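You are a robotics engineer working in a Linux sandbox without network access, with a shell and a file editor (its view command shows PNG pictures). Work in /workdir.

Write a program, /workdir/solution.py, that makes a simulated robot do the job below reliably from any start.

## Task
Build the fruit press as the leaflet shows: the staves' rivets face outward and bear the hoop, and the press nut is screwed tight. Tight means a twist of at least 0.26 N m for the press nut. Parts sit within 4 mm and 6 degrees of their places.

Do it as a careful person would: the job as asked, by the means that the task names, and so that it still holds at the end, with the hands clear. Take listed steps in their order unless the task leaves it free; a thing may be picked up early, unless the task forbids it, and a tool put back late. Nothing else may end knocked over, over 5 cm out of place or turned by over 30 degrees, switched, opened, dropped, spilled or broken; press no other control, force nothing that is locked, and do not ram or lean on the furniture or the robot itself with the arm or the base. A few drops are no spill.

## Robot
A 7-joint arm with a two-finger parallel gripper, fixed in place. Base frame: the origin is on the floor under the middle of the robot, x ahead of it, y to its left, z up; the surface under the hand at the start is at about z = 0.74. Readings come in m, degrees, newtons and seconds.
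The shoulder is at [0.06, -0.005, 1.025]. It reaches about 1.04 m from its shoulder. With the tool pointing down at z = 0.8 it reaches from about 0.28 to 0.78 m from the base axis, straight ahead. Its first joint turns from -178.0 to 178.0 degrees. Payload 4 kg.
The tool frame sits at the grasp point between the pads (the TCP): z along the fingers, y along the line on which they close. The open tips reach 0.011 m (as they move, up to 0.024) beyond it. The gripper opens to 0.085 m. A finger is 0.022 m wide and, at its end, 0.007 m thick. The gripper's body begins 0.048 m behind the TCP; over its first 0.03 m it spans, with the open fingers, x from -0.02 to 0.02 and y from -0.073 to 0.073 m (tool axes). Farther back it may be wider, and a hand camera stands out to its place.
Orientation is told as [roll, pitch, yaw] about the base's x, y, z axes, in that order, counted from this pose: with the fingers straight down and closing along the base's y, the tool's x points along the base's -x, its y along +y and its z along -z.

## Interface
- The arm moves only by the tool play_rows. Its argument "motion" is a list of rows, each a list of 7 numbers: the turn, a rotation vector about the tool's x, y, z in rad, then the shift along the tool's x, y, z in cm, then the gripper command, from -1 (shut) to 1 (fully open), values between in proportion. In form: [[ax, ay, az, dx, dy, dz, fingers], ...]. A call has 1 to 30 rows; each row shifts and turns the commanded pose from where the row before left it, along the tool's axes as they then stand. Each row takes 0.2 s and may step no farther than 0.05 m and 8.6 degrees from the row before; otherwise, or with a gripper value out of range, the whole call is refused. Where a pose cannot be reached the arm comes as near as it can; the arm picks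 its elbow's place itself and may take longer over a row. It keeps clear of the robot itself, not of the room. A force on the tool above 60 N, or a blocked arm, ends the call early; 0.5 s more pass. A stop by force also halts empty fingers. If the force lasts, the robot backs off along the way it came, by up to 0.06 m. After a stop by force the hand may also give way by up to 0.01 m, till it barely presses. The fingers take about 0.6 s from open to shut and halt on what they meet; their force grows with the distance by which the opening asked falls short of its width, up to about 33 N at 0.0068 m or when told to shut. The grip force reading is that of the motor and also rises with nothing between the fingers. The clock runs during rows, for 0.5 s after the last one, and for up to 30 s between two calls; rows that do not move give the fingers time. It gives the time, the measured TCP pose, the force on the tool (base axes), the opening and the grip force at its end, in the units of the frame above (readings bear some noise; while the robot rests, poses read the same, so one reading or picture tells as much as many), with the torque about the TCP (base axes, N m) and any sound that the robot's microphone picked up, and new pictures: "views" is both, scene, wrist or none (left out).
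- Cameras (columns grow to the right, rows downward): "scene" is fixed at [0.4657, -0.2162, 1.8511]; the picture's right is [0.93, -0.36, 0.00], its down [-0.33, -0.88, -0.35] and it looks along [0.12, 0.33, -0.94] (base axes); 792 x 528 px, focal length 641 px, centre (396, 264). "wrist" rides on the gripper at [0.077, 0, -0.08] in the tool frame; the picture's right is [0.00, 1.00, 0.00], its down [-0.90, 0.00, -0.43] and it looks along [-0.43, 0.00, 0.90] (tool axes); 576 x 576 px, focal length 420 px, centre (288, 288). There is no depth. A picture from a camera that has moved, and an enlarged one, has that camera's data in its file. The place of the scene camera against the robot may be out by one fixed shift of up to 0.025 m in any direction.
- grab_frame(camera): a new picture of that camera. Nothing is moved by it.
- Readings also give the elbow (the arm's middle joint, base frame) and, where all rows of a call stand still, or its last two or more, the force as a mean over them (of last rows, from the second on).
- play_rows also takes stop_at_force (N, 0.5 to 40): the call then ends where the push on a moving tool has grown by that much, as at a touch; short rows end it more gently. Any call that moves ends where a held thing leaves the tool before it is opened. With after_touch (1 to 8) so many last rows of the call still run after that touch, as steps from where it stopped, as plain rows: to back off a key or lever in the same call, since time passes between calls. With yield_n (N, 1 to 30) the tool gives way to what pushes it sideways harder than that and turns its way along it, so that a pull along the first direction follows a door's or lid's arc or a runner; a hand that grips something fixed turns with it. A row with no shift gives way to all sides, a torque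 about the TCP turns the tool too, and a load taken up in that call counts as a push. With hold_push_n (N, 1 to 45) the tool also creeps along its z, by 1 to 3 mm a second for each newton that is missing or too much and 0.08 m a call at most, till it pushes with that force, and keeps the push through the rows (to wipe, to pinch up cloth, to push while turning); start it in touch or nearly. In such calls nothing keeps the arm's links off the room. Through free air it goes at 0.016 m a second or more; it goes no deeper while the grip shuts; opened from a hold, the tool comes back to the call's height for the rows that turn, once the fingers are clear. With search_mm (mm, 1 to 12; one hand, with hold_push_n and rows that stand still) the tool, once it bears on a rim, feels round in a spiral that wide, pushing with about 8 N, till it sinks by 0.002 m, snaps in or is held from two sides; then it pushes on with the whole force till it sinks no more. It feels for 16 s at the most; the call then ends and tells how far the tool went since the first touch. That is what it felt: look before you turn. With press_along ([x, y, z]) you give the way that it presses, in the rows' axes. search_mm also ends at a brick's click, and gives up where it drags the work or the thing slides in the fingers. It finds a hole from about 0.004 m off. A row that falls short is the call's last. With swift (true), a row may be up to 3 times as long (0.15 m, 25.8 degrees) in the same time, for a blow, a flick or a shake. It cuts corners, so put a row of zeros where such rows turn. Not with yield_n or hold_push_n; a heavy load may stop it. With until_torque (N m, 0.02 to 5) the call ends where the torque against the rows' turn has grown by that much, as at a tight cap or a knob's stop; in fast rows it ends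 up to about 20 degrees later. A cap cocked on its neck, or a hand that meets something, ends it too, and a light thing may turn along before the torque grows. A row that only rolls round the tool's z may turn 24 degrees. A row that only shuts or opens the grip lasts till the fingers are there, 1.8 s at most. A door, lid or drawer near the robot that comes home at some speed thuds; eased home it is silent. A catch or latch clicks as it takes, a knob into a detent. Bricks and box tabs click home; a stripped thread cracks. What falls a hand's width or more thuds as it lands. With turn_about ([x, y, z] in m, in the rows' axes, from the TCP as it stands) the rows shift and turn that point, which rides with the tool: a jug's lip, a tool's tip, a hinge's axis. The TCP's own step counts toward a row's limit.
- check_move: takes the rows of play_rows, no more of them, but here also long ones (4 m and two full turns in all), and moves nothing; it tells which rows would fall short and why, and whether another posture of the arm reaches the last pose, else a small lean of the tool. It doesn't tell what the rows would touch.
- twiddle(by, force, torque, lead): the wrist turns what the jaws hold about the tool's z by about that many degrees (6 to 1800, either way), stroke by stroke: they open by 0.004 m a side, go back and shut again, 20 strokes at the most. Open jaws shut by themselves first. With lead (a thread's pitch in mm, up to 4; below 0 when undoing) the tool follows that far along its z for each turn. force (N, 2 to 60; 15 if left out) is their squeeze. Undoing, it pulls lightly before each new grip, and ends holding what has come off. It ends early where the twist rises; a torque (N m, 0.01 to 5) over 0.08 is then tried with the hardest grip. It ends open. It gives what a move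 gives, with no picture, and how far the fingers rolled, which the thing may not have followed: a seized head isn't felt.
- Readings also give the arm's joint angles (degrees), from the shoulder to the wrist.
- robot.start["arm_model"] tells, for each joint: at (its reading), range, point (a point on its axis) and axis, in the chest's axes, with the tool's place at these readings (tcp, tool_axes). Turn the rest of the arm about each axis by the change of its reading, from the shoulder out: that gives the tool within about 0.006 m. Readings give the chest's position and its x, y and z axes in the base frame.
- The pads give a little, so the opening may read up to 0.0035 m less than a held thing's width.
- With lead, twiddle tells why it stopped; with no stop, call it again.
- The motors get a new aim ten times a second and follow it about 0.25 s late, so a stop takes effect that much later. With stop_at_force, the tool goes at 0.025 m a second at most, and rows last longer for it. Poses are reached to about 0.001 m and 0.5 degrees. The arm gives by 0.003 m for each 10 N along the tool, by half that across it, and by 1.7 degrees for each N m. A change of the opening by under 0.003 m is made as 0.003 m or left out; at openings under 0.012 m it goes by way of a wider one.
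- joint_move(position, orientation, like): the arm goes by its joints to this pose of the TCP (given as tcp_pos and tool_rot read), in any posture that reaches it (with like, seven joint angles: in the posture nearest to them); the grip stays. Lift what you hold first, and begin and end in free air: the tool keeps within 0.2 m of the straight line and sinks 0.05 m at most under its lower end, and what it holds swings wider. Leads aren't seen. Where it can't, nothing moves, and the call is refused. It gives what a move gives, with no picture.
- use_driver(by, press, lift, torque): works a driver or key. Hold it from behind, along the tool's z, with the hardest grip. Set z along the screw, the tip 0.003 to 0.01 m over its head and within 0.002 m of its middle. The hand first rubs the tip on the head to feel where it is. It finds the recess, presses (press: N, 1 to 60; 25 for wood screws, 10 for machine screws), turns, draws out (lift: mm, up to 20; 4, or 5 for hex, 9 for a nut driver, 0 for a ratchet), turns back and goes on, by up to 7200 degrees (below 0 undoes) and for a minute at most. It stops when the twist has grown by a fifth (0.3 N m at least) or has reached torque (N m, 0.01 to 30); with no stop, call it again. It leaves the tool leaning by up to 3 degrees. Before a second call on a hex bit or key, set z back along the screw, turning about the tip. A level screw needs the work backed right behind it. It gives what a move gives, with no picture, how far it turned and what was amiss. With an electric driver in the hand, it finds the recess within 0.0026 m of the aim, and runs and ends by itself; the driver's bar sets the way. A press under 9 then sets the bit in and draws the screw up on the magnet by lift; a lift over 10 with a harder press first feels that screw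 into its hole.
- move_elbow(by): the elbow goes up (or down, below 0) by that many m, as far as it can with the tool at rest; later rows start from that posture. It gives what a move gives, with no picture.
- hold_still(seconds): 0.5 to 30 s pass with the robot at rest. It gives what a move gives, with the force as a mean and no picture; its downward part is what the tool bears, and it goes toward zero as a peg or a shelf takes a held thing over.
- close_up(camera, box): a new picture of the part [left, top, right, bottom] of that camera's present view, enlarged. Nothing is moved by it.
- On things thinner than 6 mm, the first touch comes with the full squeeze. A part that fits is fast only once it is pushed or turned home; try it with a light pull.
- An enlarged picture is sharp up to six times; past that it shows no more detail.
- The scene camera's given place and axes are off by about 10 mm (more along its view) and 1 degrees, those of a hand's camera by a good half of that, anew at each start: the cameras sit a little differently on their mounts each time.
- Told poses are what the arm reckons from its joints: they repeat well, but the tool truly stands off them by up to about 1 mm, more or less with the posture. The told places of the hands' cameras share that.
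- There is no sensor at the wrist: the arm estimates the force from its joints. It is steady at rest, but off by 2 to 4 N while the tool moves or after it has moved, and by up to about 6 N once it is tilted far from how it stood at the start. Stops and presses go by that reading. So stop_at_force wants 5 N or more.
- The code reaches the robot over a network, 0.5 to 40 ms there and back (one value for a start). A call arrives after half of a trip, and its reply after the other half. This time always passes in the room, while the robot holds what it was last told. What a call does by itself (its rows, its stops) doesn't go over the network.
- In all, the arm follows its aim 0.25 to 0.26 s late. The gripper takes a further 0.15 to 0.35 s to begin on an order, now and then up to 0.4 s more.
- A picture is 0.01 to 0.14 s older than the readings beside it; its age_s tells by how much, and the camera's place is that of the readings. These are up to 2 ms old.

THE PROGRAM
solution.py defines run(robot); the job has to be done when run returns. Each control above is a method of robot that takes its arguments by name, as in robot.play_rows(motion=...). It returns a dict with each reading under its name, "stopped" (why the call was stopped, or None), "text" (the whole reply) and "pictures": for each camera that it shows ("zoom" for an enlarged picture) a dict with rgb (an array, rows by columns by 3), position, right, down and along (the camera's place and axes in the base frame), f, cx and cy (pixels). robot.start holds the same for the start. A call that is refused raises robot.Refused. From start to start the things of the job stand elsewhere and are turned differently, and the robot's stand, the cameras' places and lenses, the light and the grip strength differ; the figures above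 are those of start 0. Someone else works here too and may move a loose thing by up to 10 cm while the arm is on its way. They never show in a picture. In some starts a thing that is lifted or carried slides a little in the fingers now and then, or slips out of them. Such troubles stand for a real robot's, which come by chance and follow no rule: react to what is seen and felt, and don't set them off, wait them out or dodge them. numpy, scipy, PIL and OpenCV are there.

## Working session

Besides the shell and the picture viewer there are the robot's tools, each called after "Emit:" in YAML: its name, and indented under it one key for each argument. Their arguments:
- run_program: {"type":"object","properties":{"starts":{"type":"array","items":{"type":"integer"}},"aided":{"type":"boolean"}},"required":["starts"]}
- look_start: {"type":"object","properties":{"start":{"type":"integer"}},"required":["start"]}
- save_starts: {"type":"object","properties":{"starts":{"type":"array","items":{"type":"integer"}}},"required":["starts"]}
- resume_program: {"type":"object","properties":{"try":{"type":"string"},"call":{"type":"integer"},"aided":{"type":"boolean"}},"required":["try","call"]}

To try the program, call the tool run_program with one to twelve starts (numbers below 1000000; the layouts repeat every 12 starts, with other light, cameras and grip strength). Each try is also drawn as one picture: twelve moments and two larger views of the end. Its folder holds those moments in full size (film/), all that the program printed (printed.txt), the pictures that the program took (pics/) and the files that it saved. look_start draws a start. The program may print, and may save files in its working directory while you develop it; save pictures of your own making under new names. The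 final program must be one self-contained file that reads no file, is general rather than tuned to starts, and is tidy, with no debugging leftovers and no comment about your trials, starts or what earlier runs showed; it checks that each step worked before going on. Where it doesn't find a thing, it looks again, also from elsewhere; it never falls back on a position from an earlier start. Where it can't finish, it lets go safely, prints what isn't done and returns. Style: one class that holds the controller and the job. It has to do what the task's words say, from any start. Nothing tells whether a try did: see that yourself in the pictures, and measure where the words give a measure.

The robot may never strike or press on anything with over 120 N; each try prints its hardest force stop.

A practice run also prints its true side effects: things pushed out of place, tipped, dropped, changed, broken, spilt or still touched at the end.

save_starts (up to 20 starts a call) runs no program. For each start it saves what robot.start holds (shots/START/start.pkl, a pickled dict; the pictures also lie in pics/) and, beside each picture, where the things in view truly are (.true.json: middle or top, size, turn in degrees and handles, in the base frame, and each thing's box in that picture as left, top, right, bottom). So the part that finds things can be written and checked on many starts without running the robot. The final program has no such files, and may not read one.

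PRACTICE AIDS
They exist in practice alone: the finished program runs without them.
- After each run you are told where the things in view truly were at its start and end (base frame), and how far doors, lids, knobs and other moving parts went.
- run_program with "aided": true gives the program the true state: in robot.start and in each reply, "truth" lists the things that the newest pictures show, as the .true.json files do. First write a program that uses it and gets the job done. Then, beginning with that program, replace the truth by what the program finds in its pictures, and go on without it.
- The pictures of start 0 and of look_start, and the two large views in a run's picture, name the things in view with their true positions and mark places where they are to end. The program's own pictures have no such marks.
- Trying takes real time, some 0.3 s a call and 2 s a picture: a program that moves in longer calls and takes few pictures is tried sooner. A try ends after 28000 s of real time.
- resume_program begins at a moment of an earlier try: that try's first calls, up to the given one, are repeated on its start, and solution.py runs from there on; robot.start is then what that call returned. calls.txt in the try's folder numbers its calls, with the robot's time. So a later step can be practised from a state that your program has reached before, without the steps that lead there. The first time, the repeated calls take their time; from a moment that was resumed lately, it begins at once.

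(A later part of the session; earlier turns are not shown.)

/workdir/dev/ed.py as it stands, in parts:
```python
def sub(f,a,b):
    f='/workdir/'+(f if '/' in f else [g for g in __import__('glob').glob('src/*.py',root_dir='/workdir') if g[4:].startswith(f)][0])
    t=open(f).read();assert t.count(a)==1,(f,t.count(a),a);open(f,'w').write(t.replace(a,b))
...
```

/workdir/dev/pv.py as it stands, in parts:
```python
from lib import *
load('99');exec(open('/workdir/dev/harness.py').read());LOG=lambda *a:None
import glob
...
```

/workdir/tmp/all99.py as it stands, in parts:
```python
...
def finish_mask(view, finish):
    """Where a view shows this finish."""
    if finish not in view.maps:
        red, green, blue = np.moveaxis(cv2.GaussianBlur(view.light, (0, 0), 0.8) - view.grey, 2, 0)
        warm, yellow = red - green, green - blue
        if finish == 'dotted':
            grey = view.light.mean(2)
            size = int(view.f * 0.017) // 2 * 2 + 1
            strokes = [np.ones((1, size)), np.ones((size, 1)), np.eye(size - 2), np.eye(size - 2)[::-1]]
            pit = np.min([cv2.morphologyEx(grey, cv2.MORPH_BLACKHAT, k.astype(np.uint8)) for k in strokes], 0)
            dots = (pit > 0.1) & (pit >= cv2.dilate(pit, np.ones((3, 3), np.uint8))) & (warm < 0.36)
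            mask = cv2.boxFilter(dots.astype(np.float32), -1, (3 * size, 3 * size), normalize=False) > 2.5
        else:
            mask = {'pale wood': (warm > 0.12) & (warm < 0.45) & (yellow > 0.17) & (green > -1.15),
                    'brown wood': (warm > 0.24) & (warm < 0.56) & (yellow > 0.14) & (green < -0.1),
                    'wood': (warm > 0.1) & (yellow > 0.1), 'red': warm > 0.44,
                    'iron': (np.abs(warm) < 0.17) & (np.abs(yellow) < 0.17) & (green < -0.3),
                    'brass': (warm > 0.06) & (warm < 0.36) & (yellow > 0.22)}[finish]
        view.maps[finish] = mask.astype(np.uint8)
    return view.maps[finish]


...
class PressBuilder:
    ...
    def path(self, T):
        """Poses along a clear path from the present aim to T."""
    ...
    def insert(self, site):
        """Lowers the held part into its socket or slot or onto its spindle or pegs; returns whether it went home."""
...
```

```bash
cd /workdir && cat src/45_grasps* src/25_things*
```

```text
# ---------------------------------------------------------------- grasps
# A grasp is a line along which the hand comes in. Its pose has the fingertips level with an anchor in the part;
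# the depth is how far they go on past it.

DEPTHS = np.arange(-12, 37) * MM
WIDE_GAP, NARROW_GAP = 7 * MM, 3.5 * MM
STEEPEST, STANDOFF = rad(68), 0.07
RUN_UP, PUSH_STEP = 3 * MM, 6 * MM


def pinch(width, anchors, xs, zs, cost=0.0, at=np.eye(4)):
    """A way to close on a part along the y axis of the frame at; xs and zs span the patch that the pads can touch."""
    patch = np.stack(np.meshgrid(spread(*xs, 2.0), [0], spread(*zs, 1.5)), -1).reshape(-1, 3)
    anchors = [np.array([x, 0, z]) * MM for x, z in anchors]
    return Record(width=width * MM, anchors=anchors, patch=patch * MM, cost=cost, at=at)


def all_round(width, heights, zs, sideways=(0,)):
    anchors = list(itertools.product(sideways, heights))
    return [pinch(width, anchors, (0, 0), zs, at=turn(Z, k * np.pi / 12)) for k in range(12)]


PINCHES = {
    'drain tube': all_round(26, (-32, -16, 0, 16, 32), (-42, 42)),
    'stave': [pinch(30, [(0, z) for z in (-44, -30, -15, 0, 15, 30, 44)], (-3, 3), (-53, 53), at=turn(Z, np.pi / 2)),
              pinch(9, [(0, z) for z in (-44, -20, 0, 44)], (-13, 13), (-53, 53))]
             + [pinch(7, [(0, 0)], (0, 0), (-3, 3), 2.0, frame(RIVET, Y, X) @ turn(Z, k * np.pi / 6))
                for k in range(6)],
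    'hoop': [pinch(12, [(side * 86, 0), (side * 90, 0)], sorted((side * 73, side * 96)), (-7, 7)) for side in (-1, 1)]
            + [pinch(4, [(0, 0)], (-8, 8), (-9, 9), 1.0, turn(Z, k * np.pi / 6) @ shift(y=70.2 * MM))
               for k in range(12)],
    'plate': all_round(32, (4, 10), (-4, 16)),
    'block': [pinch(54, [(0, z) for z in (-8, 0, 8)], (-9, 9), (-16, 16), at=turn(Z, np.pi / 2)),
              pinch(22, [(x, z) for x in (-14, 0, 14) for z in (-8, 0, 8)], (-25, 25), (-16, 16)),
              pinch(36, [(0, z) for z in (-14, 0, 14)], (-9, 9), (-25, 25), at=frame((0, 0, 0), X, Y))],
    'thrust disc': all_round(58, (0,), (-6, 6), (-5, 0, 5)),
    'washer': all_round(36, (0,), (-1.5, 1.5), (-5, 0, 5)),
    'press nut': all_round(32, (0, 8), (-15, 15))
                 + [pinch(10, [(side * 31, 0)], sorted((side * 17, side * 46)), (0, 0), 1.0,
                          shift(z=NUT_BAR) @ turn(X, k * np.pi / 12)) for side in (-1, 1) for k in range(12)],
}


@functools.cache
def hand_front(width, gap):
    """For each mm of the tool's x and y, how far ahead the hand reaches, with a margin, as it closes from this gap."""
    spots = np.stack(np.meshgrid(np.arange(-110, 111), np.arange(-110, 111), [0], indexing='ij'), -1)[:, :, 0] * MM
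    front = np.full(spots.shape[:2], -9.0)
    margins = np.array([1.4, 1.4, 2, 2, 2] * 2 + [4] * 7) * MM
    for opening in spread(width + 4.4 * MM, width + 2 * gap, 3 * MM) if gap else [width]:
        hand = hand_at(opening)
        for box, margin in zip(hand.boxes, margins):
            axes = box[3:12].reshape(3, 3)
            start, way = (spots - box[:3]) @ axes.T, axes[:, 2] + 1e-9
            a, b = (-box[12:] - margin - start) / way, (box[12:] + margin - start) / way
            enter, leave = np.minimum(a, b).max(-1), np.maximum(a, b).min(-1)
            front = np.maximum(front, np.where(enter < leave, leave + fingertip(width) - fingertip(opening), -9))
    for drum in hand.drums:
        covered = np.linalg.norm(spots, axis=-1) < drum[7] + 6 * MM
        front = np.maximum(front, np.where(covered, drum[2] + drum[6] + 6 * MM, -9))
    return front


@functools.cache
def hand_corners(width):
    """The corners of the hand as it closes on this width, with some room round those behind the fingers."""
    points = np.concatenate([corners(hand_at(width + 2 * gap)) for gap in (0, WIDE_GAP)])
    return points + np.outer(points[:, 2] < -0.04, 4 * MM * Z)


def free_depth(local, width, gap):
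    """How far the hand can go on along its axis before it comes too near the points, given in the tool's frame."""
    cells = np.clip(np.rint(local[:, :2] / MM).astype(int) + 110, 0, 220)
    return (local[:, 2] - hand_front(width, gap)[cells[:, 0], cells[:, 1]]).min(initial=9.0)


def hold_costs(patch, middle, tip):
    """How poor the hold is at each depth, for a patch and the part's middle given in the tool's frame."""
    patch = patch[np.abs(patch[:, 0]) < 11 * MM][:, ::2]
    past = tip + DEPTHS[:, None] - patch[:, 1]
    inside = np.minimum(np.minimum(past, 34 * MM - past), 11 * MM - np.abs(patch[:, 0]))
    share = (inside > 0) / np.maximum((inside > 0).sum(1, keepdims=True), 1)
    centre = share @ patch
    radius = (share * np.linalg.norm(patch - centre[:, None], axis=2)).sum(1)
    bite, lever = inside.max(1, initial=0), np.linalg.norm(centre - middle[::2], axis=1)
    on_pad = np.abs(tip + DEPTHS - centre[:, 1] - 12 * MM)
    cost = 2 * MM / (radius + MM) * (1 + lever / (50 * MM)) + 5 * np.exp(-bite / (2 * MM)) + on_pad / (60 * MM)
    return np.where(bite > 1.2 * MM, cost, np.inf)


def grasp_table(kind, rows):
    """Poses in the part's frame, widths, and costs at each depth, of the grasps that the part leaves room for."""
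    for grasp, width, costs in rows:
        costs[DEPTHS > free_depth(apply(inv(grasp), SHAPES[kind].cloud), width, WIDE_GAP)] = np.inf
    rows = [row for row in rows if row[2].min() < 6]
    return Record(poses=np.reshape([r[0] for r in rows], (-1, 4, 4)), widths=[r[1] for r in rows],
                  costs=np.reshape([r[2] for r in rows], (-1, len(DEPTHS))))


@functools.cache
def grasps_of(kind):
    """The grasps that hold a part in a known way."""
    rows = []
    for p in PINCHES[kind]:
        for anchor, flip, k in itertools.product(p.anchors, (0, np.pi), range(24)):
            local = shift(*anchor) @ turn(Y, k * np.pi / 12) @ turn(Z, flip) @ shift(z=-fingertip(p.width))
            costs = hold_costs(apply(inv(local), p.patch), inv(p.at @ local)[:3, 3], fingertip(p.width))
            rows.append((p.at @ local, p.width, p.cost + costs))
    return grasp_table(kind, rows)


def level_jaws(at, azimuth, slant):
    """The tool's pose at a point, with its jaws level and its axis leaning by the slant."""
    return pose(at) @ turn(Z, azimuth) @ pose(axes=DOWN) @ turn(Y, slant)


def rough_grasps(kind, T, widest):
    """Grasps with level jaws that take a part as it happens to lie, and may turn it as they close."""
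    skin, rows = apply(T, SHAPES[kind].cloud), []
    anchors = apply(T, [z * Z for z in ((-0.03, 0, 0.03) if kind in ('stave', 'drain tube') else (0,))])
    for anchor, k, slant in itertools.product(anchors, range(36), rad([-50, -35, -20, 0, 20, 35, 50])):
        G = level_jaws(anchor, k * np.pi / 18, slant)
        local = apply(inv(G), skin)
        lane = np.abs(local[:, 0]) < 13 * MM
        across = local[lane, 1]
        width = np.round(np.ptp(across) / (2 * MM)) * 2 * MM
        if width <= min(widest, FULL_OPENING - 2 * WIDE_GAP):
            lower_side = min(skin[lane][side > side.max() - 3 * MM, 2].mean() for side in (across, -across))
            below = DEPTHS * np.cos(slant) + 11 * MM * abs(np.sin(slant)) + min(lower_side - anchor[2] + MM, 0)
            lever = np.linalg.norm(anchor - T[:3, 3])
            costs = width / 0.03 + lever / 0.06 + 3 * np.exp(-below / (4 * MM)) + below / 0.1
            grasp = inv(T) @ G @ shift(0, across.min() + np.ptp(across) / 2, -fingertip(width))
            rows.append((grasp, width, np.where(below > 2.4 * MM, costs, np.inf)))
    return grasp_table(kind, rows)


def push_lines(kind, T):
    """The ways to push a part along the ground: the spot on its side, the way into that side, and the push's way."""
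    skin = apply(T, SHAPES[kind].cloud) - T[:3, 3]
    length = heading(T[:3, 2 if abs(T[2, 2]) < 0.7 else 0])
    for side, share in itertools.product(length + np.arange(4) * np.pi / 2, (0, 0.45, -0.45, 0.85, -0.85)):
        depths, offsets = skin @ bearing(side), skin @ bearing(side + np.pi / 2)
        miss = np.abs(offsets - share * np.abs(offsets).max())
        lane = miss < miss.min() + 4 * MM
        face = skin[lane & (depths < depths[lane].min() + 4 * MM)]
        for angle in rad([0, 30, -30]):
            yield T[:3, 3] + np.r_[face[:, :2].mean(0), face[:, 2].max()], bearing(side), bearing(side + angle)


def sliding(kind, T, spot, inward, way, things):
    """The poses of a pushed part, one for each step, till it jams among the things or turns off the fingertip."""
    left, turned, P = np.cross(Z, way), 0.0, T
    lever = (spot - T[:3, 3]) * (1, 1, 0)
    lever -= left * np.clip(lever @ left, -6 * MM, 6 * MM)
    drag = 0.8 * np.linalg.norm((SHAPES[kind].cloud @ T[:2, :3].T), axis=1).max()
    while apply(turn(Z, turned), inward) @ way > np.cos(rad(45)):
        arm = apply(turn(Z, turned), lever)
        spins = np.cross(arm, way)[2] * PUSH_STEP / (drag ** 2 + arm @ arm) + rad([0, 1, -1, 2.5, -2.5, 4, -4])
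        tip = P[:3, 3] + arm
        options = ((spin, shift(*tip + way * PUSH_STEP) @ turn(Z, spin) @ shift(*-tip) @ P) for spin in spins)
        spin, P = next(((spin, Q) for spin, Q in options if passable(kind, T, things, [Q], 0)), (0, None))
        if P is None:
            return
        turned += spin
        yield P


def pushing_poses(kind, T, spot, way):
    """Poses, the better ones first, from which the shut fingertips can push a part below the spot, with a run-up."""
    skin = apply(T, SHAPES[kind].cloud)
    heights = (min(spot[2] - 7 * MM, skin[:, 2].min() + 8 * MM), spot[2] - 3 * MM)
    slants = rad([0, 20, -20, 40, -40, 55, -55])
    for oblique, height, slant, k in itertools.product((0, 0.5), heights, slants, range(4)):
        tool = level_jaws((*spot[:2], height), heading(way) + (k + oblique) * np.pi / 2, slant)
        tool, back = tool @ shift(11 * MM * np.sign(tool[2, 0].round(3)), 0, -fingertip(0)), 0.01
        while back < 0.035 and (gap := distances(apply(inv(tool), skin + back * way), hand_at(0)).min()) < RUN_UP:
            back += RUN_UP - gap + 0.3 * MM
        if back < 0.035 and tool[:3, 2] @ way > -0.7:
            yield shift(*-back * way) @ tool


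def free_slide(tool, way, cloud):
    """How far the shut hand can go this way from a pose, with room to draw back anywhere along it."""
    local, gone = apply(inv(tool), cloud[np.linalg.norm(cloud - tool[:3, 3] - 0.08 * way, axis=1) < 0.25]), 0.0
    while gone < 0.2 and free_depth(local - gone * way @ tool[:3, :3], 0.0, 0.0) >= 0:
        gone += PUSH_STEP
    return gone - PUSH_STEP


# ---------------------------------------------------------------- where parts go

# Height of each part's middle when it is set down in the press (the nut on the start of the thread),
# and the height at which its underside first meets what guides it.
SEATS = {'drain tube': (20.5, 154), 'stave': (33, 0), 'hoop': (70.5, 88), 'plate': (79, 154), 'block': (93, 82),
         'thrust disc': (117, 154), 'washer': (124.5, 154), 'press nut': (152.7, 154)}
TIGHT_NUT, PITCH = 141 * MM, 2 * MM
TIGHT_TWIST = 0.62
# The nut drags the plate round a little as it becomes tight, so the plate is set down turned the other way.
PLATE_LEAD = rad(2.7)
# The fingers reach below the thin washer, so it is let go a little above its seat.
WASHER_DROP = 5 * MM
# A rough grasp of a stave that is wider than this swings it a long way round.
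NARROW_GRASP = 47 * MM
UPSIDE_DOWN = turn(X, np.pi)
ONE_WAY_UP = ('stave', 'plate', 'press nut')
# How parts come to rest on their sides.
LYING = {'stave': [turn(X, np.pi / 2), turn(X, rad(-85.7))], 'drain tube': [turn(X, np.pi / 2)],
         'block': [turn(X, np.pi / 2), turn(Y, np.pi / 2)], 'press nut': [turn(X, np.pi / 2), turn(X, -np.pi / 2)]}


def seats_of(kind, press):
    """The places of this kind of part in the press."""
    middle = press @ shift(z=SEATS[kind][0] * MM)
    if kind == 'stave':
        return [middle @ turn(Z, k * np.pi / 5) @ shift(y=SOCKET_RADIUS) for k in range(10)]
    return [middle @ shift(y=side * 32 * MM) for side in (-1, 1)] if kind == 'block' else [middle]


def likenesses(kind, count=24):
    """The turns under which a part fits its place as well as before."""
    spins = {'stave': 1, 'hoop': 2, 'plate': 2, 'block': 2}.get(kind, count)
    flips = [np.eye(4)] if kind in ONE_WAY_UP else [np.eye(4), UPSIDE_DOWN]
    return [turn(Z, 2 * np.pi * k / spins) @ flip for flip in flips for k in range(spins)]


def underside(kind, T):
    """How far a part reaches below its middle."""
    return -(SHAPES[kind].cloud @ T[2, :3]).min()


def passable(kind, T, things, poses, room):
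    """Whether a part can go from T through the poses and gain this room from the things that it is not seated in."""
    for s in things:
        gap = gap_between(kind, T, s)
        rubs = (gap_between(kind, P, s) < min(gap - 1.2 * MM + 0.15 * (P - T)[2, 3], room) for P in poses)
        if gap > -5 * MM and any(rubs):
            return False
    return True


def way_out(kind, T, things):
    """The shift after which a part can rise straight up from among the things; None if it is pinned."""
    slants = [bearing(a * np.pi / 4) * np.sin(b) + Z * np.cos(b) for b in rad([30, 60, 82]) for a in range(8)]
    firsts = [0.012 * Z] + [way * far for far in (0.025, 0.05, 0.08) for way in slants]
    for room, first in itertools.product((3 * MM, 0.5 * MM), firsts):
        moves = [first * share for share in (0.2, 0.4, 0.7, 1)] + [first + z * Z for z in np.arange(0.008, 0.07, 0.008)]
        if passable(kind, T, things, [shift(*move) @ T for move in moves], room):
            return first
    return None


# Where to try a part that does not go in at once: mm along and across the camera's line of sight.
PROBES = [(0, 0), (0, 0), (1.6, 0), (-1.6, 0), (0, 1.3), (0, -1.3), (3.2, 0), (-3.2, 0),
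          (2, 2), (-2, -2), (2, -2), (-2, 2)]
MOST_STEPS = 150

# ---------------------------------------------------------------- the press, its parts and the hand
# The press's frame: origin in the middle of the socket ring's top, x along the board toward the washer's stand,
# y away from the spout. Every part's frame has its origin in the middle and z up as the part is fitted.

TABLE, BOARD, RACK_TOP = -69 * MM, -58 * MM, -42 * MM
BOARD_HALF = np.array([430, 165]) * MM
TABLE_FRONT, SOCKET_RADIUS = -209 * MM, 61.5 * MM
RACK_SLOTS = [(-273 + 56 * k, y) for y in (5, 95) for k in range(-2, 3)]
RIVET = np.array([0, 7.5, 25]) * MM
NUT_BAR = 5 * MM


def decagon(apothem):
    return [bearing(np.pi / 5 * k)[:2] * apothem / np.cos(np.pi / 10) for k in range(10)]


RING = join(border(decagon(70.4), 0), border(decagon(52.6), 0, -1),
            ring_of(border(rectangle(0, 61.5, 30.8, 9.8), 0, -1), 10),
            rim(100, -6, step=8), rim(97, -6, out=-1, step=8), only(cylinder(7, -22, 154), 'rods', 'drums', 'cloud'))
RACKS = join(*[cuboid((-410, -136), (y - 14, y + 14), (-58, -42), 1, 8) for y in (5, 95)],
             *[border(rectangle(x, y, 32.5, 11), -42, -1) for x, y in RACK_SLOTS])
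BOARD_EDGE = border(rectangle(0, 0, 860, 330), -58, step=12)
STANDS = join(cylinder(6.5, -58, -40, at=(-360, -95)), cuboid((368, 388), (-95, -55), (-58, -50), 1))
LEDGES = join(border(rectangle(0, 0, 860, 330), -58, step=4), edge((-700, -209, -69), (700, -209, -69), Z, -Y))
PAN = join(ring_of(only(cuboid((-17, 17), (52.6, 70.4), (-22, 0)), 'cloud'), 10), wall(97, 100, -23, -6, 32),
           only(cylinder(94, -30, -22), 'drums', 'cloud'),
           only(cuboid((-5, 5), (-131, -98), (-32, -13)), 'boxes', 'cloud'))
FOOT = join(cuboid((-12, 12), (92, 114), (-58, -50), 1), cuboid((-12, 12), (70, 92), (-58, -30), 1))
BASE = join(RING, PAN, ring_of(only(FOOT, 'boxes', 'cloud'), 3))
BENCH = join(RACKS, BOARD_EDGE, STANDS, shape(cloud=LEDGES.wire[:, :3]),
             block_of((-430, 430), (-165, 165), (-69, -58)), block_of((-800, 800), (-209, 500), (-100, -69)))

SLAT = cuboid((-15, 15), (-4.5, 4.5), (-55, 55), 1.7, 4)
SLAT_END = border(rectangle(0, 0, 30, 9), 55, 1, 1.7, 1.5)
RIVET_HEAD = placed(cylinder(3.5, 4.5, 10.5, 2), shift(z=RIVET[2]) @ turn(X, -np.pi / 2))
NUT_ARM = join(only(placed(cylinder(5, 16, 46), shift(z=NUT_BAR) @ turn(Y, np.pi / 2)), 'rods', 'drums', 'cloud'),
               only(cylinder(8, -3, 13, at=(54, 0)), 'cloud'), shape(balls=np.array([54, 0, 5, 8.8]) * MM))
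# What shows how a round part is turned.
MARKS = {'hoop': ring_of(cuboid((71, 98), (-6, 6), (-9, 9), 1.7, 4), 2), 'press nut': ring_of(NUT_ARM, 2),
         'plate': join(*[cylinder(3, -4, 3, 2, (x, y)) for x in (-15, 15) for y in (-32, 32)])}
SHAPES = {
    'drain tube': join(cylinder(13, -42.5, 42.5, 3), bore(7.7, -42.5, 42.5)),
    'stave': join(SLAT, RIVET_HEAD),
    'hoop': join(only(cylinder(72, -9, 9, 7), 'wire', 'rods'), bore(68.8, -9, 9, 7), wall(68.8, 72, -9, 9, 24),
                 MARKS['hoop']),
    'plate': join(cylinder(54, -16, -4), cylinder(16, -4, 16, 3), bore(7.5, -16, 16), MARKS['plate']),
    'block': join(cuboid((-27, 27), (-11, 11), (-18, 18), 0.9, 4),
                  *[rim(3.6, up * 18, up, 0, 1.5, (x, 0)) for x in (-15, 15) for up in (-1, 1)]),
    'thrust disc': join(cylinder(29, -6, 6, 4), bore(7.4, -6, 6)),
    'washer': join(cylinder(18, -1.5, 1.5, 3), bore(7.6, -1.5, 1.5)),
    'press nut': join(cylinder(16, -15, 15, 3), bore(7.5, -15, 15), MARKS['press nut']),
}
# The parts in the leaflet's order.
COUNTS = {'drain tube': 1, 'stave': 10, 'hoop': 1, 'plate': 1, 'block': 2, 'thrust disc': 1, 'washer': 1,
          'press nut': 1}
FINISHES = {'drain tube': 'dotted', 'stave': 'pale wood', 'hoop': 'red', 'plate': 'pale wood', 'block': 'brown wood',
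            'thrust disc': 'iron', 'washer': 'brass', 'press nut': 'red'}


def shapes_of(parts):
    """The parts as one shape, each where it lies."""
    return join(*[placed(SHAPES[p.kind], p.T) for p in parts])


def circle(radius, z):
    return [radius * bearing(a) + z * Z for a in rad([0, 90, 180, 270, 45, 135, 225, 315])]


# Points that lie well inside a part's outline from wherever it is seen.
CORES = {kind: np.array(points) * MM for kind, points in {
    'drain tube': [(0, 0, z) for z in (-28, -14, 0, 14, 28)],
    'stave': [(x, 0, z) for x in (-9, 9) for z in (-47, -16, 8, 47)],
    'hoop': circle(70.4, 3), 'plate': circle(44, -6), 'block': [(x, 0, z) for x in (-22, 0, 22) for z in (-9, 9)],
    'thrust disc': circle(19, 3), 'washer': circle(13, 1), 'press nut': circle(10, -3)}.items()}

FULL_OPENING = 85.2 * MM


def fingertip(opening):
    """How far the fingertips reach beyond the TCP."""
    return np.sqrt((56.7 * MM) ** 2 - (opening / 2 - 5.5 * MM) ** 2) - 32 * MM


@functools.cache
def hand_shape(opening_mm):
    """The gripper with its cameras and the wrist, in the tool's frame."""
    pad, tip = opening_mm / 2, fingertip(opening_mm * MM) / MM
    crank = rad(38 - 0.48 * opening_mm)

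    def link(a, b, half_width):
        a, b = np.array([0, *a]), np.array([0, *b])
        half = np.linalg.norm(b - a) / 2 + 4
        bar = block_of((-half_width, half_width), (-6, 6), (-half, half))
        return placed(bar, frame((a + b) / 2 * MM, b - a, X))

    finger = join(block_of((-11, 11), (pad, pad + 7), (tip - 38, tip)),
                  block_of((-7.5, 7.5), (pad + 7, pad + 13.5), (tip - 38, tip - 6)),
                  link((pad + 8, tip - 44), (pad + 27, tip - 49), 14), link((pad + 6, tip - 54), (13, -80), 19.5),
                  link((pad + 27, tip - 50), (30.6 + 32 * np.cos(crank), -85 + 32 * np.sin(crank)), 14))
    return join(ring_of(finger, 2),
                block_of((-20, 20), (-26, 26), (-70, -48)), block_of((-20, 20), (-44, 44), (-100, -64)),
                block_of((-14, 14), (-66, 66), (-96, -72)), block_of((-57, -32), (-15, 15), (-122, -80)),
                block_of((62, 98), (-15, 15), (-120, -82)), block_of((30, 75), (-8, 8), (-135, -100)),
                block_of((25, 76), (-46, 46), (-172, -134)),
                shape(drums=[np.r_[0, 0, -0.148, Z, 0.050, 0.039], np.r_[0, 0, -0.275, Z, 0.077, 0.050]]))


def hand_at(opening):
    return hand_shape(int(round(min(opening, FULL_OPENING) / MM)))


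def hand_in_view(opening):
    """The fingers and the palm, which the wrist camera sees."""
    return shape(boxes=hand_at(opening).boxes[:13])


def distances(points, solids):
    """From each point to the nearest of the solids; below zero inside one."""
    best = np.full(len(points), 9.0)
    if len(solids.boxes):
        axes = solids.boxes[:, 3:12].reshape(-1, 3, 3)
        over = np.abs(axes @ points.T - axes @ solids.boxes[:, :3, None]) - solids.boxes[:, 12:, None]
        best = (np.sqrt((np.maximum(over, 0) ** 2).sum(1)) + np.minimum(over.max(1), 0)).min(0)
    for drum in solids.drums:
        d = points - drum[:3]
        along = d @ drum[3:6]
        a, b = np.abs(along) - drum[6], np.sqrt(np.maximum(dot(d, d) - along ** 2, 0)) - drum[7]
        best = np.minimum(best, np.hypot(np.maximum(a, 0), np.maximum(b, 0)) + np.minimum(np.maximum(a, b), 0))
    return best


def corners(solids):
    """Points that span the solids."""
    signs = np.array(list(itertools.product((-1, 1), repeat=3)))
    points = [box[:3] + (signs * box[12:]) @ box[3:12].reshape(3, 3) for box in solids.boxes]
    for drum in solids.drums:
        ring = [np.r_[bearing(a)[:2] * drum[7], z * drum[6]] for a in np.arange(12) * np.pi / 6 for z in (-1, 1)]
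        points.append(apply(frame(drum[:3], drum[3:6], (0.8, 0.5, 0.3)), ring))
    return np.concatenate(points)


def ground(press, points):
    """Height of the board or the table under each point."""
    local = apply(inv(press), points)
    return press[2, 3] + np.where((np.abs(local[..., :2]) < BOARD_HALF).all(-1), BOARD, TABLE)


def clearance(solids, T, cloud, press, horizon=0.05):
    """How near the solids, set at the pose T, come to the cloud or the ground, up to the horizon."""
    if not hasattr(solids, 'span'):
        solids.span = corners(solids)
    span = apply(T, solids.span)
    gap = min(horizon, (span[:, 2] - ground(press, span)).min())
    near = cloud[((cloud > span.min(0) - horizon) & (cloud < span.max(0) + horizon)).all(1)]
    near = apply(inv(T), near)
    near = near[((near > solids.span.min(0) - horizon) & (near < solids.span.max(0) + horizon)).all(1)]
    return min(gap, distances(near, solids).min()) if len(near) else gap
```

```bash
cd /workdir && cat dev/harness.py dev/chaos.py dev/t2.py dev/res.sh dev/sum.sh dev/seg.sh dev/ed.py dev/s6.py dev/s1.py dev/s2.py
```

```text
import fcntl,ctypes,resource,time,pickle,traceback,os
def lean(v): return np.arccos(np.clip(v[2],-1,1))
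def dumpview(v): return dict(rgb=v.rgb,f=v.f,centre=v.centre,eye=v.eye,tool=getattr(v,'tool',None),hand=vars(v.hand),grey=v.grey)
def undumpview(v):
    w=make_view(dict(rgb=v['rgb'],f=v['f'],cx=v['centre'][0]+.5,cy=v['centre'][1]+.5),v['eye'],Record(**v['hand']),v['grey']);w.tool=v['tool'];return w
class Spy:
    def __init__(s,robot,n=0): s.robot=robot;s.start=robot.start;s.Refused=robot.Refused;s.n=n;s.pics=0;s.truth=[]
    def __getattr__(s,name):
        def f(**k):
            t0=time.time();r=getattr(s.robot,name)(**k);s.n+=1;SPENT[name]=SPENT.get(name,0)+time.time()-t0
            if r.get('truth'): s.truth=r['truth']
            if r.get('pictures'): s.pics+=1
            if name=='hold_still' and abs(r['moment'][2])>.4: LOG('   hold Mz',r['moment'][2])
            if name=='play_rows':
                LOG(f"   #{s.n} r{len(k['motion'])} {' '.join(f'{a[:6]}={b}' for a,b in k.items() if a!='motion')} t{r['clock']} F{r['wrist_force']} Mz{r['moment'][2]} w{r['width']*1000:.1f} z{r['tcp_pos'][2]} {(r['stopped'] or '')[:70]} {r.get('sound') or ''}")
            return r
        return f
def LOG(*a):
    with open('log.txt','a') as f: print(*a,file=f)
def mm(v): return np.round(np.asarray(v)*1000,1).tolist()
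def dtw(A,B):
    t=twist_between(A,B);return f'{np.round(np.degrees(t[:3]),1).tolist()} {mm(t[3:])}'
class Dev(PressBuilder):
    def light_state(s):
        d={k:v for k,v in vars(s).items() if k not in('robot','views','reading')}
        d['reading']={k:v for k,v in s.reading.items() if k not in('pictures','truth')}
        d['parts']=[Record(**{**vars(p),'views':[],'is_held':p is s.held}) for p in s.parts];d['missing']=[Record(**{**vars(p),'views':[]}) for p in s.missing];d['held']=None
        d['surroundings']=shape(cloud=s.surroundings.cloud.astype(np.float32))
        return d
    def checkpoint(s,tag=''):
        d=s.light_state();os.makedirs('ck',exist_ok=True)
        for p,q in zip(s.parts,d['parts']):
            for v in p.views[:6]:
                if not hasattr(v,'file'):
                    v.file=os.path.abspath(f'ck/v{s.robot.n}_{id(v)}.pkl');pickle.dump(dumpview(v),open(v.file,'wb'))
                q.views.append(v.file)
        d['n']=s.robot.n;pickle.dump(d,open(f'ck/{s.robot.n}.pkl','wb'));LOG(f'CHECKPOINT {s.robot.n} {tag} clock {s.reading["clock"]} real {time.time()-T0:.0f} cpu {time.process_time():.0f} rss {resource.getrusage(0).ru_maxrss//1024} { {k[:4]:round(v) for k,v in SPENT.items()} }')
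    def snap(s,box=None):
        v=super().snap(box)
        if s.parts and KEEP:
            os.makedirs('ck',exist_ok=True);d=s.light_state();d['surroundings']=shape();pickle.dump((dumpview(v),d,s.robot.truth),open(f'ck/p{s.robot.n}.pkl','wb'))
        return v
    def confirm(s,part,view,*a):
        T=part.T
        try: super().confirm(part,view,*a)
        finally: LOG(f'  p{s.robot.n} confirm {part.kind} credit {part.credit:.2f} {dtw(T,part.T)}',part.signs.round(1) if part.kind=='stave' else '')
    def measure_hold(s,view):
        T=s.held.in_hand;super().measure_hold(view);LOG(f'  p{s.robot.n} hold credit {s.held.credit:.2f} {dtw(T,s.held.in_hand)}')
    def sight(s,site,view):
        T=super().sight(site,view);LOG(f'  p{s.robot.n} sight {mm(T[:3,3]-site.T[:3,3])}');return T
    def bring(s,T,height,step,force=None):
        h=super().bring(T,height,step,force);LOG(f'  bring {height*1000:.1f} -> {dtw(T,s.held.T)}');return h
    def take_stock(s,views,centre,reach,least):
        n=[p for p in s.parts];os.makedirs('ck',exist_ok=True)
        for v in views:
            v.file=os.path.abspath(f'ck/v{s.robot.n}_{id(v)}.pkl');pickle.dump(dumpview(v),open(v.file,'wb'))
        pickle.dump(([v.file for v in views],centre,reach,s.light_state()),open(f'ck/s{s.robot.n}.pkl','wb'))
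        with open('/tmp/stock.lock','w') as lock:
            fcntl.flock(lock,fcntl.LOCK_EX);super().take_stock(views,centre,reach,least);ctypes.CDLL('libc.so.6').malloc_trim(0)
        LOG(f'  stock s{s.robot.n} {len(views)} views; new',[(p.kind[:5],round(float(p.credit),2),np.round(1000*apply(inv(s.press),p.T[:3,3])).astype(int).tolist(),int(p.sure),int(p.fitted)) for p in s.parts if not any(p is q for q in n)],'lacking',{k:v for k,v in s.lacking().items() if v})
    def make(s,m):
        if m.way=='push': t=f"push {mm(m.slide@s.press[:3,:3])} l{np.degrees(lean(-(m.part.T@m.grasp)[:3,2])):.0f}"
        else:
            a,b=m.part.T@m.grasp,m.target.T@m.grasp
            t=f"{m.part.kind}>{m.target.name} {m.way} c{m.cost:.1f} w{m.width*1000:.0f} g{m.gap*1000:.0f} l{np.degrees(lean(-a[:3,2])):.0f}/{np.degrees(lean(-b[:3,2])):.0f} sure {m.part.sure} to {mm(apply(inv(s.press),m.target.T[:3,3]))}"
        s.checkpoint();LOG('MOVE',t,'from',mm(apply(inv(s.press),m.part.T[:3,3])))
        super().make(m)
    def advance(s):
        try: return super().advance()
        except Exception as e:
            LOG('TROUBLE',s.robot.n,repr(e))
            if not isinstance(e,(RuntimeError,s.robot.Refused)): LOG(traceback.format_exc())
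            raise
    def follow_base(s,v):
        T=s.base;super().follow_base(v)
        if not np.allclose(T,s.base): LOG('TROUBLE base drift',dtw(T,s.base))
    def screw(s,n): s.checkpoint();LOG('SCREW',mm(n.T[2,3]-s.press[2,3]));super().screw(n)
    def search(s,p): s.checkpoint();LOG('SEARCH',p.kind,p.searches,mm(apply(inv(s.press),p.T[:3,3])));super().search(p)
    def inspect(s,p): s.checkpoint();LOG('INSPECT',p.signs.round(1),mm(apply(inv(s.press),p.T[:3,3])));super().inspect(p)
    def review(s):
        s.checkpoint();P=[p for p in s.parts if p.fitted];super().review()
        LOG('REVIEW',[(p.kind[:2],round(float(p.credit),2),int(p.fitted),round(float(p.signs[0]-p.signs[1:].max()),1))+min([(round(1000*float(apart(p.T,T)[0]),1),round(float(np.degrees(min(apart(p.T,T@R)[1] for R in likenesses(p.kind,120)))),1)) for T in seats_of(p.kind,s.base)]) for p in P])
    def refuge(s): s.checkpoint();r=super().refuge();LOG('REFUGE',r.name,mm(apply(inv(s.press),r.T[:3,3])));return r
    def next_move(s,parts,*a):
        t=time.process_time();m=super().next_move(parts,*a)
        if not m: s.checkpoint();LOG('NOMOVE',[p.kind for p in parts],round(time.process_time()-t))
        return m
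def restore(d,robot=None):
    B=Dev.__new__(Dev);B.drift=np.eye(4);B.balked=False;B.__dict__.update(d);B.views=[];B.robot=robot;B.surroundings=shape(cloud=B.surroundings.cloud.astype(float))
    cache={}
    for p in B.parts:
        for f in p.views:
            if f not in cache: cache[f]=undumpview(pickle.load(open(f,'rb')));cache[f].file=f
        p.views=[cache[f] for f in p.views]
        if p.is_held: B.held=p
    return B
def begin(robot,path=None):
    if path is None: return Dev(Spy(robot))
    d=pickle.load(open(path,'rb'));return restore(d,Spy(robot,d['n']))
SPENT={};T0=time.time();KEEP=True
MOST_STEPS=220
class Chaos(Dev):
    def travel(s,T):
        p=s.held
        if p is not None and s.armed:
            s.armed=False;n=s.drops.get(p.kind,0)
            chance=0.13 if p.kind=='stave' else (1.0 if p.kind=='washer' else 0.75) if n==0 else 0.15
            if s.rng.random()<chance:
                s.drops[p.kind]=n+1;poses=s.path(T);k=int(s.rng.uniform(0,0.6)*len(poses))
                if k: s.play(poses[:k])
                LOG('TROUBLE chaos drop',p.kind,mm(apply(inv(s.press),(s.tool@p.in_hand)[:3,3])))
                s.set_opening(s.reading['width']+0.012);s.play(poses[k:k+3]);s.grip(s.reading['width']+0.004);s.play([s.aim]*2);s.grip(0);s.check_grip()
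        super().travel(T)
    def lift(s,source): s.armed=True;super().lift(source)
    def advance(s):
        if time.time()-T0>5400 and not s.held: return False
        return super().advance()
def run(robot):
    B=Chaos(Spy(robot));B.armed=False;B.drops={};B.rng=np.random.default_rng(int(robot.start['pictures']['scene']['rgb'].astype(int).sum()))
    B.build();B.checkpoint('end')
def run(robot):
    B=begin(robot);B.build();B.checkpoint('end')
# res.sh RUN CALL [STEPS] [python to run first] : build a dev solution that resumes from a checkpoint
cd /workdir; d=$(ls -d runs/$1*); 
cat > tmp/t_res.py <<EOT
MOST_STEPS=${3:-110}
def run(robot):
    B=begin(robot,'/workdir/$d/ck/$2.pkl')
    $4
    B.build();B.checkpoint('end')
EOT
python3 dev/build.py 99 dev/harness.py tmp/t_res.py; echo $d
grep -E 'REVIEW|MOVE|TROUBLE|SEARCH|INSPECT|REFUGE|NOMOVE|stock|end|Traceback' /workdir/runs/$1/log.txt | cut -c1-${2:-170} | uniq -c | sed 's/^ *1 //' 
# seg.sh RUN FROM TO : log between two call numbers
awk -v a=$2 -v b=$3 '{ if (match($0,/^ *[#p]([0-9]+)/)) {s=substr($0,RSTART,RLENGTH); gsub(/[^0-9]/,"",s); n=s+0} if ($1=="CHECKPOINT") n=$2; if (n>=a && n<=b) print }' /workdir/runs/$1/log.txt | cut -c1-${4:-150} | head -${5:-50}
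def sub(f,a,b):
    f='/workdir/'+(f if '/' in f else [g for g in __import__('glob').glob('src/*.py',root_dir='/workdir') if g[4:].startswith(f)][0])
    t=open(f).read();assert t.count(a)==1,(f,t.count(a),a);open(f,'w').write(t.replace(a,b))
def cut(f,a,b,new):
    f='/workdir/'+(f if '/' in f else [g for g in __import__('glob').glob('src/*.py',root_dir='/workdir') if g[4:].startswith(f)][0])
    t=open(f).read();assert t.count(a)==1,(f,t.count(a),a);i=t.index(a);j=t.index(b,i+1) if b else len(t);open(f,'w').write(t[:i]+new+t[j:])
from s1 import *
r,n=sys.argv[1].split(':');kind=sys.argv[2];p=np.array(eval(sys.argv[3]))
B,views,centre,reach=stock(r,n);known=B.world()
middle=apply(inv(B.press),centre)
cells=apply(B.press,[(middle[0]+x,middle[1]+y,0) for x in steps(reach[0],.004) for y in steps(reach[1],.004)])
t=time.time();G=round_guesses(kind,cells,views,B.press,known,5);print(time.time()-t)
for T in G:
    c=candidate(kind,T,views,known)
    print(mm(T[:3,3]-p),mm(c.T[:3,3]-p),c.T[:3,2].round(2),round(c.credit,2),round(edge_credit(kind,c.T,c.views,known),2),round(1000*gap_between(kind,c.T,known),1))
cell=np.r_[p[:2],ground(B.press,p)]
print('cell likeness',likeness(FINISHES[kind],views,cell[None,None]+CORES[kind][:4]*(1,1,0)+.012*Z))
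from pv import *
def stock(r,n):
    files,centre,reach,d=pickle.load(open(f'{rundir(r)}/ck/s{n}.pkl','rb'))
    B=restore(d);views=[undumpview(pickle.load(open(f'{rundir(r)}/ck/'+f.split('/')[-1],'rb'))) for f in files]
    return B,views,centre,reach
if __name__=='__main__':
    B,views,centre,reach=stock('031_start50',78)
    import glob
    cks=sorted(int(f.split('/')[-1][:-4]) for f in glob.glob(rundir('031_start50')+'/ck/[0-9]*.pkl'))
    d=pickle.load(open(rundir('031_start50')+f'/ck/{cks[0]}.pkl','rb'))
    P=[p for p in d['parts'] if p.kind=='stave']
    for p in P: print(mm(apply(inv(B.press),p.T[:3,3])),(inv(B.press)@p.T)[:3,1:3].T.round(2).tolist(),round(p.credit,2))
    Q=[p for p in P if apply(inv(B.press),p.T[:3,3])[1]<-0.18]
    print(gap_between('stave',Q[1].T,placed(SLAT,Q[0].T)),distances(apply(Q[1].T,CORES['stave']),placed(SLAT,Q[0].T))*1000)
    ims=crops(views,Q[0].T[:3,3],0.09,[placed(SLAT,q.T) for q in Q],6,330)
    ims+=crops(views,apply(B.press,(-.114,.176,-.053)),0.09,[join(*[placed(SLAT,q.T) for q in P])],6,330)
    mont(ims,'/workdir/tmp/pv.png',4)
from s1 import *
import time,os
COUNTS['stave']+=int(os.environ.get('MORE',0))
for a in sys.argv[1:]:
    r,n=a.split(':') if ':' in a else (a,min(int(f.split('/s')[-1][:-4]) for f in glob.glob(rundir(a)+'/ck/s*.pkl')))
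    B,views,centre,reach=stock(r,n);old=list(B.parts)
    t=time.time();PressBuilder.take_stock(B,views,centre,reach,0.38)
    new=[p for p in B.parts if p.kind=='stave' and not any(p is q for q in old)]
    print(a,round(time.time()-t),'s',[round(float(p.credit),2) for p in new],[np.round(1000*apply(inv(B.press),p.T[:3,3])).astype(int).tolist() for p in new[-2:]],{k:v for k,v in B.lacking().items() if v},flush=True)
```

```bash
cd /workdir && python3 - <<'E'
import sys;sys.path.insert(0,'/workdir/dev')
from ed import *
sub('36',"(3 * size, 3 * size), normalize=False) > 2.5","(4 * size, 4 * size), normalize=False) > 2.5")
E
cd dev && (python3 s6.py 033_start83:157 'drain tube' 0.323,0.47,0.764; python3 s6.py 033_start83:227 'drain tube' 0.323,0.47,0.764); cat lib.py | head -30; cat pv.py
```

```text
2.4160051345825195
[-0.8, 0.7, -1.2] [-0.9, 0.7, -0.4] [0.8  0.6  0.01] 0.5 0.53 0.3
[-137.6, 102.2, 4.2] [-138.4, 103.3, 3.9] [-0.71  0.7  -0.01] 0.33 0.44 -6.5
[-9.6, -5.3, 1.5] [-9.4, -5.4, 0.5] [ 0.81  0.59 -0.04] 0.34 0.39 -0.1
[-4.2, -1.2, 0.7] [-2.6, -0.3, 0.0] [ 0.81  0.59 -0.  ] 0.37 0.44 1.0
[-108.8, 77.0, -6.2] [-108.3, 76.0, -6.0] [-0.71  0.7  -0.05] 0.0 0.48 -6.8
cell likeness [0.55554012]
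4.347821950912476
[-51.5, 20.1, -9.6] [-51.0, 20.9, -9.5] [-0.74  0.65  0.17] 0.41 0.41 -7.3
[-95.4, 58.8, 1.6] [-95.3, 59.2, -0.3] [-0.72  0.7   0.03] 0.0 0.3 -7.2
[-1.2, 0.3, -0.6] [-0.8, 0.7, -1.1] [ 0.81  0.59 -0.01] 0.38 0.52 -0.3
[-118.3, 82.1, -0.2] [-117.9, 81.8, -0.4] [-0.72  0.69  0.02] 0.0 0.33 -7.2
[-73.0, 40.7, -4.2] [-72.7, 40.1, -4.2] [-0.71  0.7  -0.01] 0.0 0.45 -6.8
cell likeness [0.7142602]
import glob,pickle,sys,time
def load(upto='99'):
    g=sys._getframe(1).f_globals
    import os
    txt=''.join(open(f).read() for f in sorted(glob.glob('/workdir/src/*.py')) if f.split('/')[-1][:2]<=upto)
    f=f'/workdir/tmp/all{upto}.py';open(f+str(os.getpid()),'w').write(txt);os.replace(f+str(os.getpid()),f)
    exec(compile(txt,f,'exec'),g)
def mont(ims,out,cols=3,scale=1.):
    sys.path.insert(0,'/workdir'); import mont as m; m.mont(ims,out,cols,scale)
def dataset(path):
    g=sys._getframe(1).f_globals
    import numpy as np
    d=pickle.load(open(path if isinstance(path,str) else f'/workdir/data/s{path}.pkl','rb'))
    d['views']=[undump(v,g) for v in d['views']]
    return g['Record'](**d)
def undump(v,g):
    view=g['make_view'](dict(rgb=v['rgb'],f=v['f'],cx=v['centre'][0]+.5,cy=v['centre'][1]+.5),v['eye'],g['Record'](**v['hand']))
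    view.tool=v['tool'];return view
NAMES={'press stave':'stave','pressing block':'block','press hoop':'hoop','pressing plate':'plate','brass washer':'washer'}
def truths(d):
    import numpy as np
    return [(NAMES.get(t['name'],t['name']),np.array(t['centre']),t) for t in d.truth]
def crops(views,point,radius,shapes=(),n=6,size=280,blockers=None):
    g=sys._getframe(1).f_globals;import numpy as np,cv2
    out=[]
    for v in g['showing'](views,point,n):
        px,dep=g['project'](v,point);k=size/(2*radius*v.f/dep)
        M=np.array([[k,0,size/2-k*px[0]],[0,k,size/2-k*px[1]]])
        im=cv2.warpAffine(v.rgb,M,(size,size),flags=cv2.INTER_CUBIC)
        for j,s in enumerate(shapes):
from lib import *
load('99');exec(open('/workdir/dev/harness.py').read());LOG=lambda *a:None
import glob
def rundir(r): return glob.glob(f'/workdir/runs/{int(r):03d}_*')[0] if str(r).isdigit() else glob.glob(f'/workdir/runs/{r}*')[0]
def shot(r,n):
    v,d,truth=pickle.load(open(f'{rundir(r)}/ck/p{n}.pkl','rb'));B=restore(d);B.truth=truth;return undumpview(v),B
def overlay(v,shapes,k=1.0,blockers=None):
    im=cv2.resize(v.rgb,None,fx=k,fy=k,interpolation=cv2.INTER_CUBIC)
    for j,s in enumerate(shapes):
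        if not len(s.wire):continue
        t=trace(s,v,blockers)
        for p in t.pixels: cv2.circle(im,tuple(int((x+.5)*k*16-8) for x in p),14,[(0,255,0),(0,128,255),(255,0,255),(255,255,0)][j%4],-1,cv2.LINE_AA,4)
    return im
if __name__=='__main__':
    ims=[]
    for n in sys.argv[2:]:
        v,B=shot(sys.argv[1],n)
        H=placed(SHAPES[B.held.kind],v.tool@B.held.in_hand) if B.held else shape()
        im=overlay(v,[join(*[placed(SHAPES[p.kind],p.T) for p in B.parts if p is not B.held]),B.fixtures(),H],1.0,join(B.world(),H));cv2.putText(im,n,(5,20),0,.7,(255,255,255),2);ims.append(im)
    mont(ims,'/workdir/tmp/pv.png',min(3,len(ims)))
```

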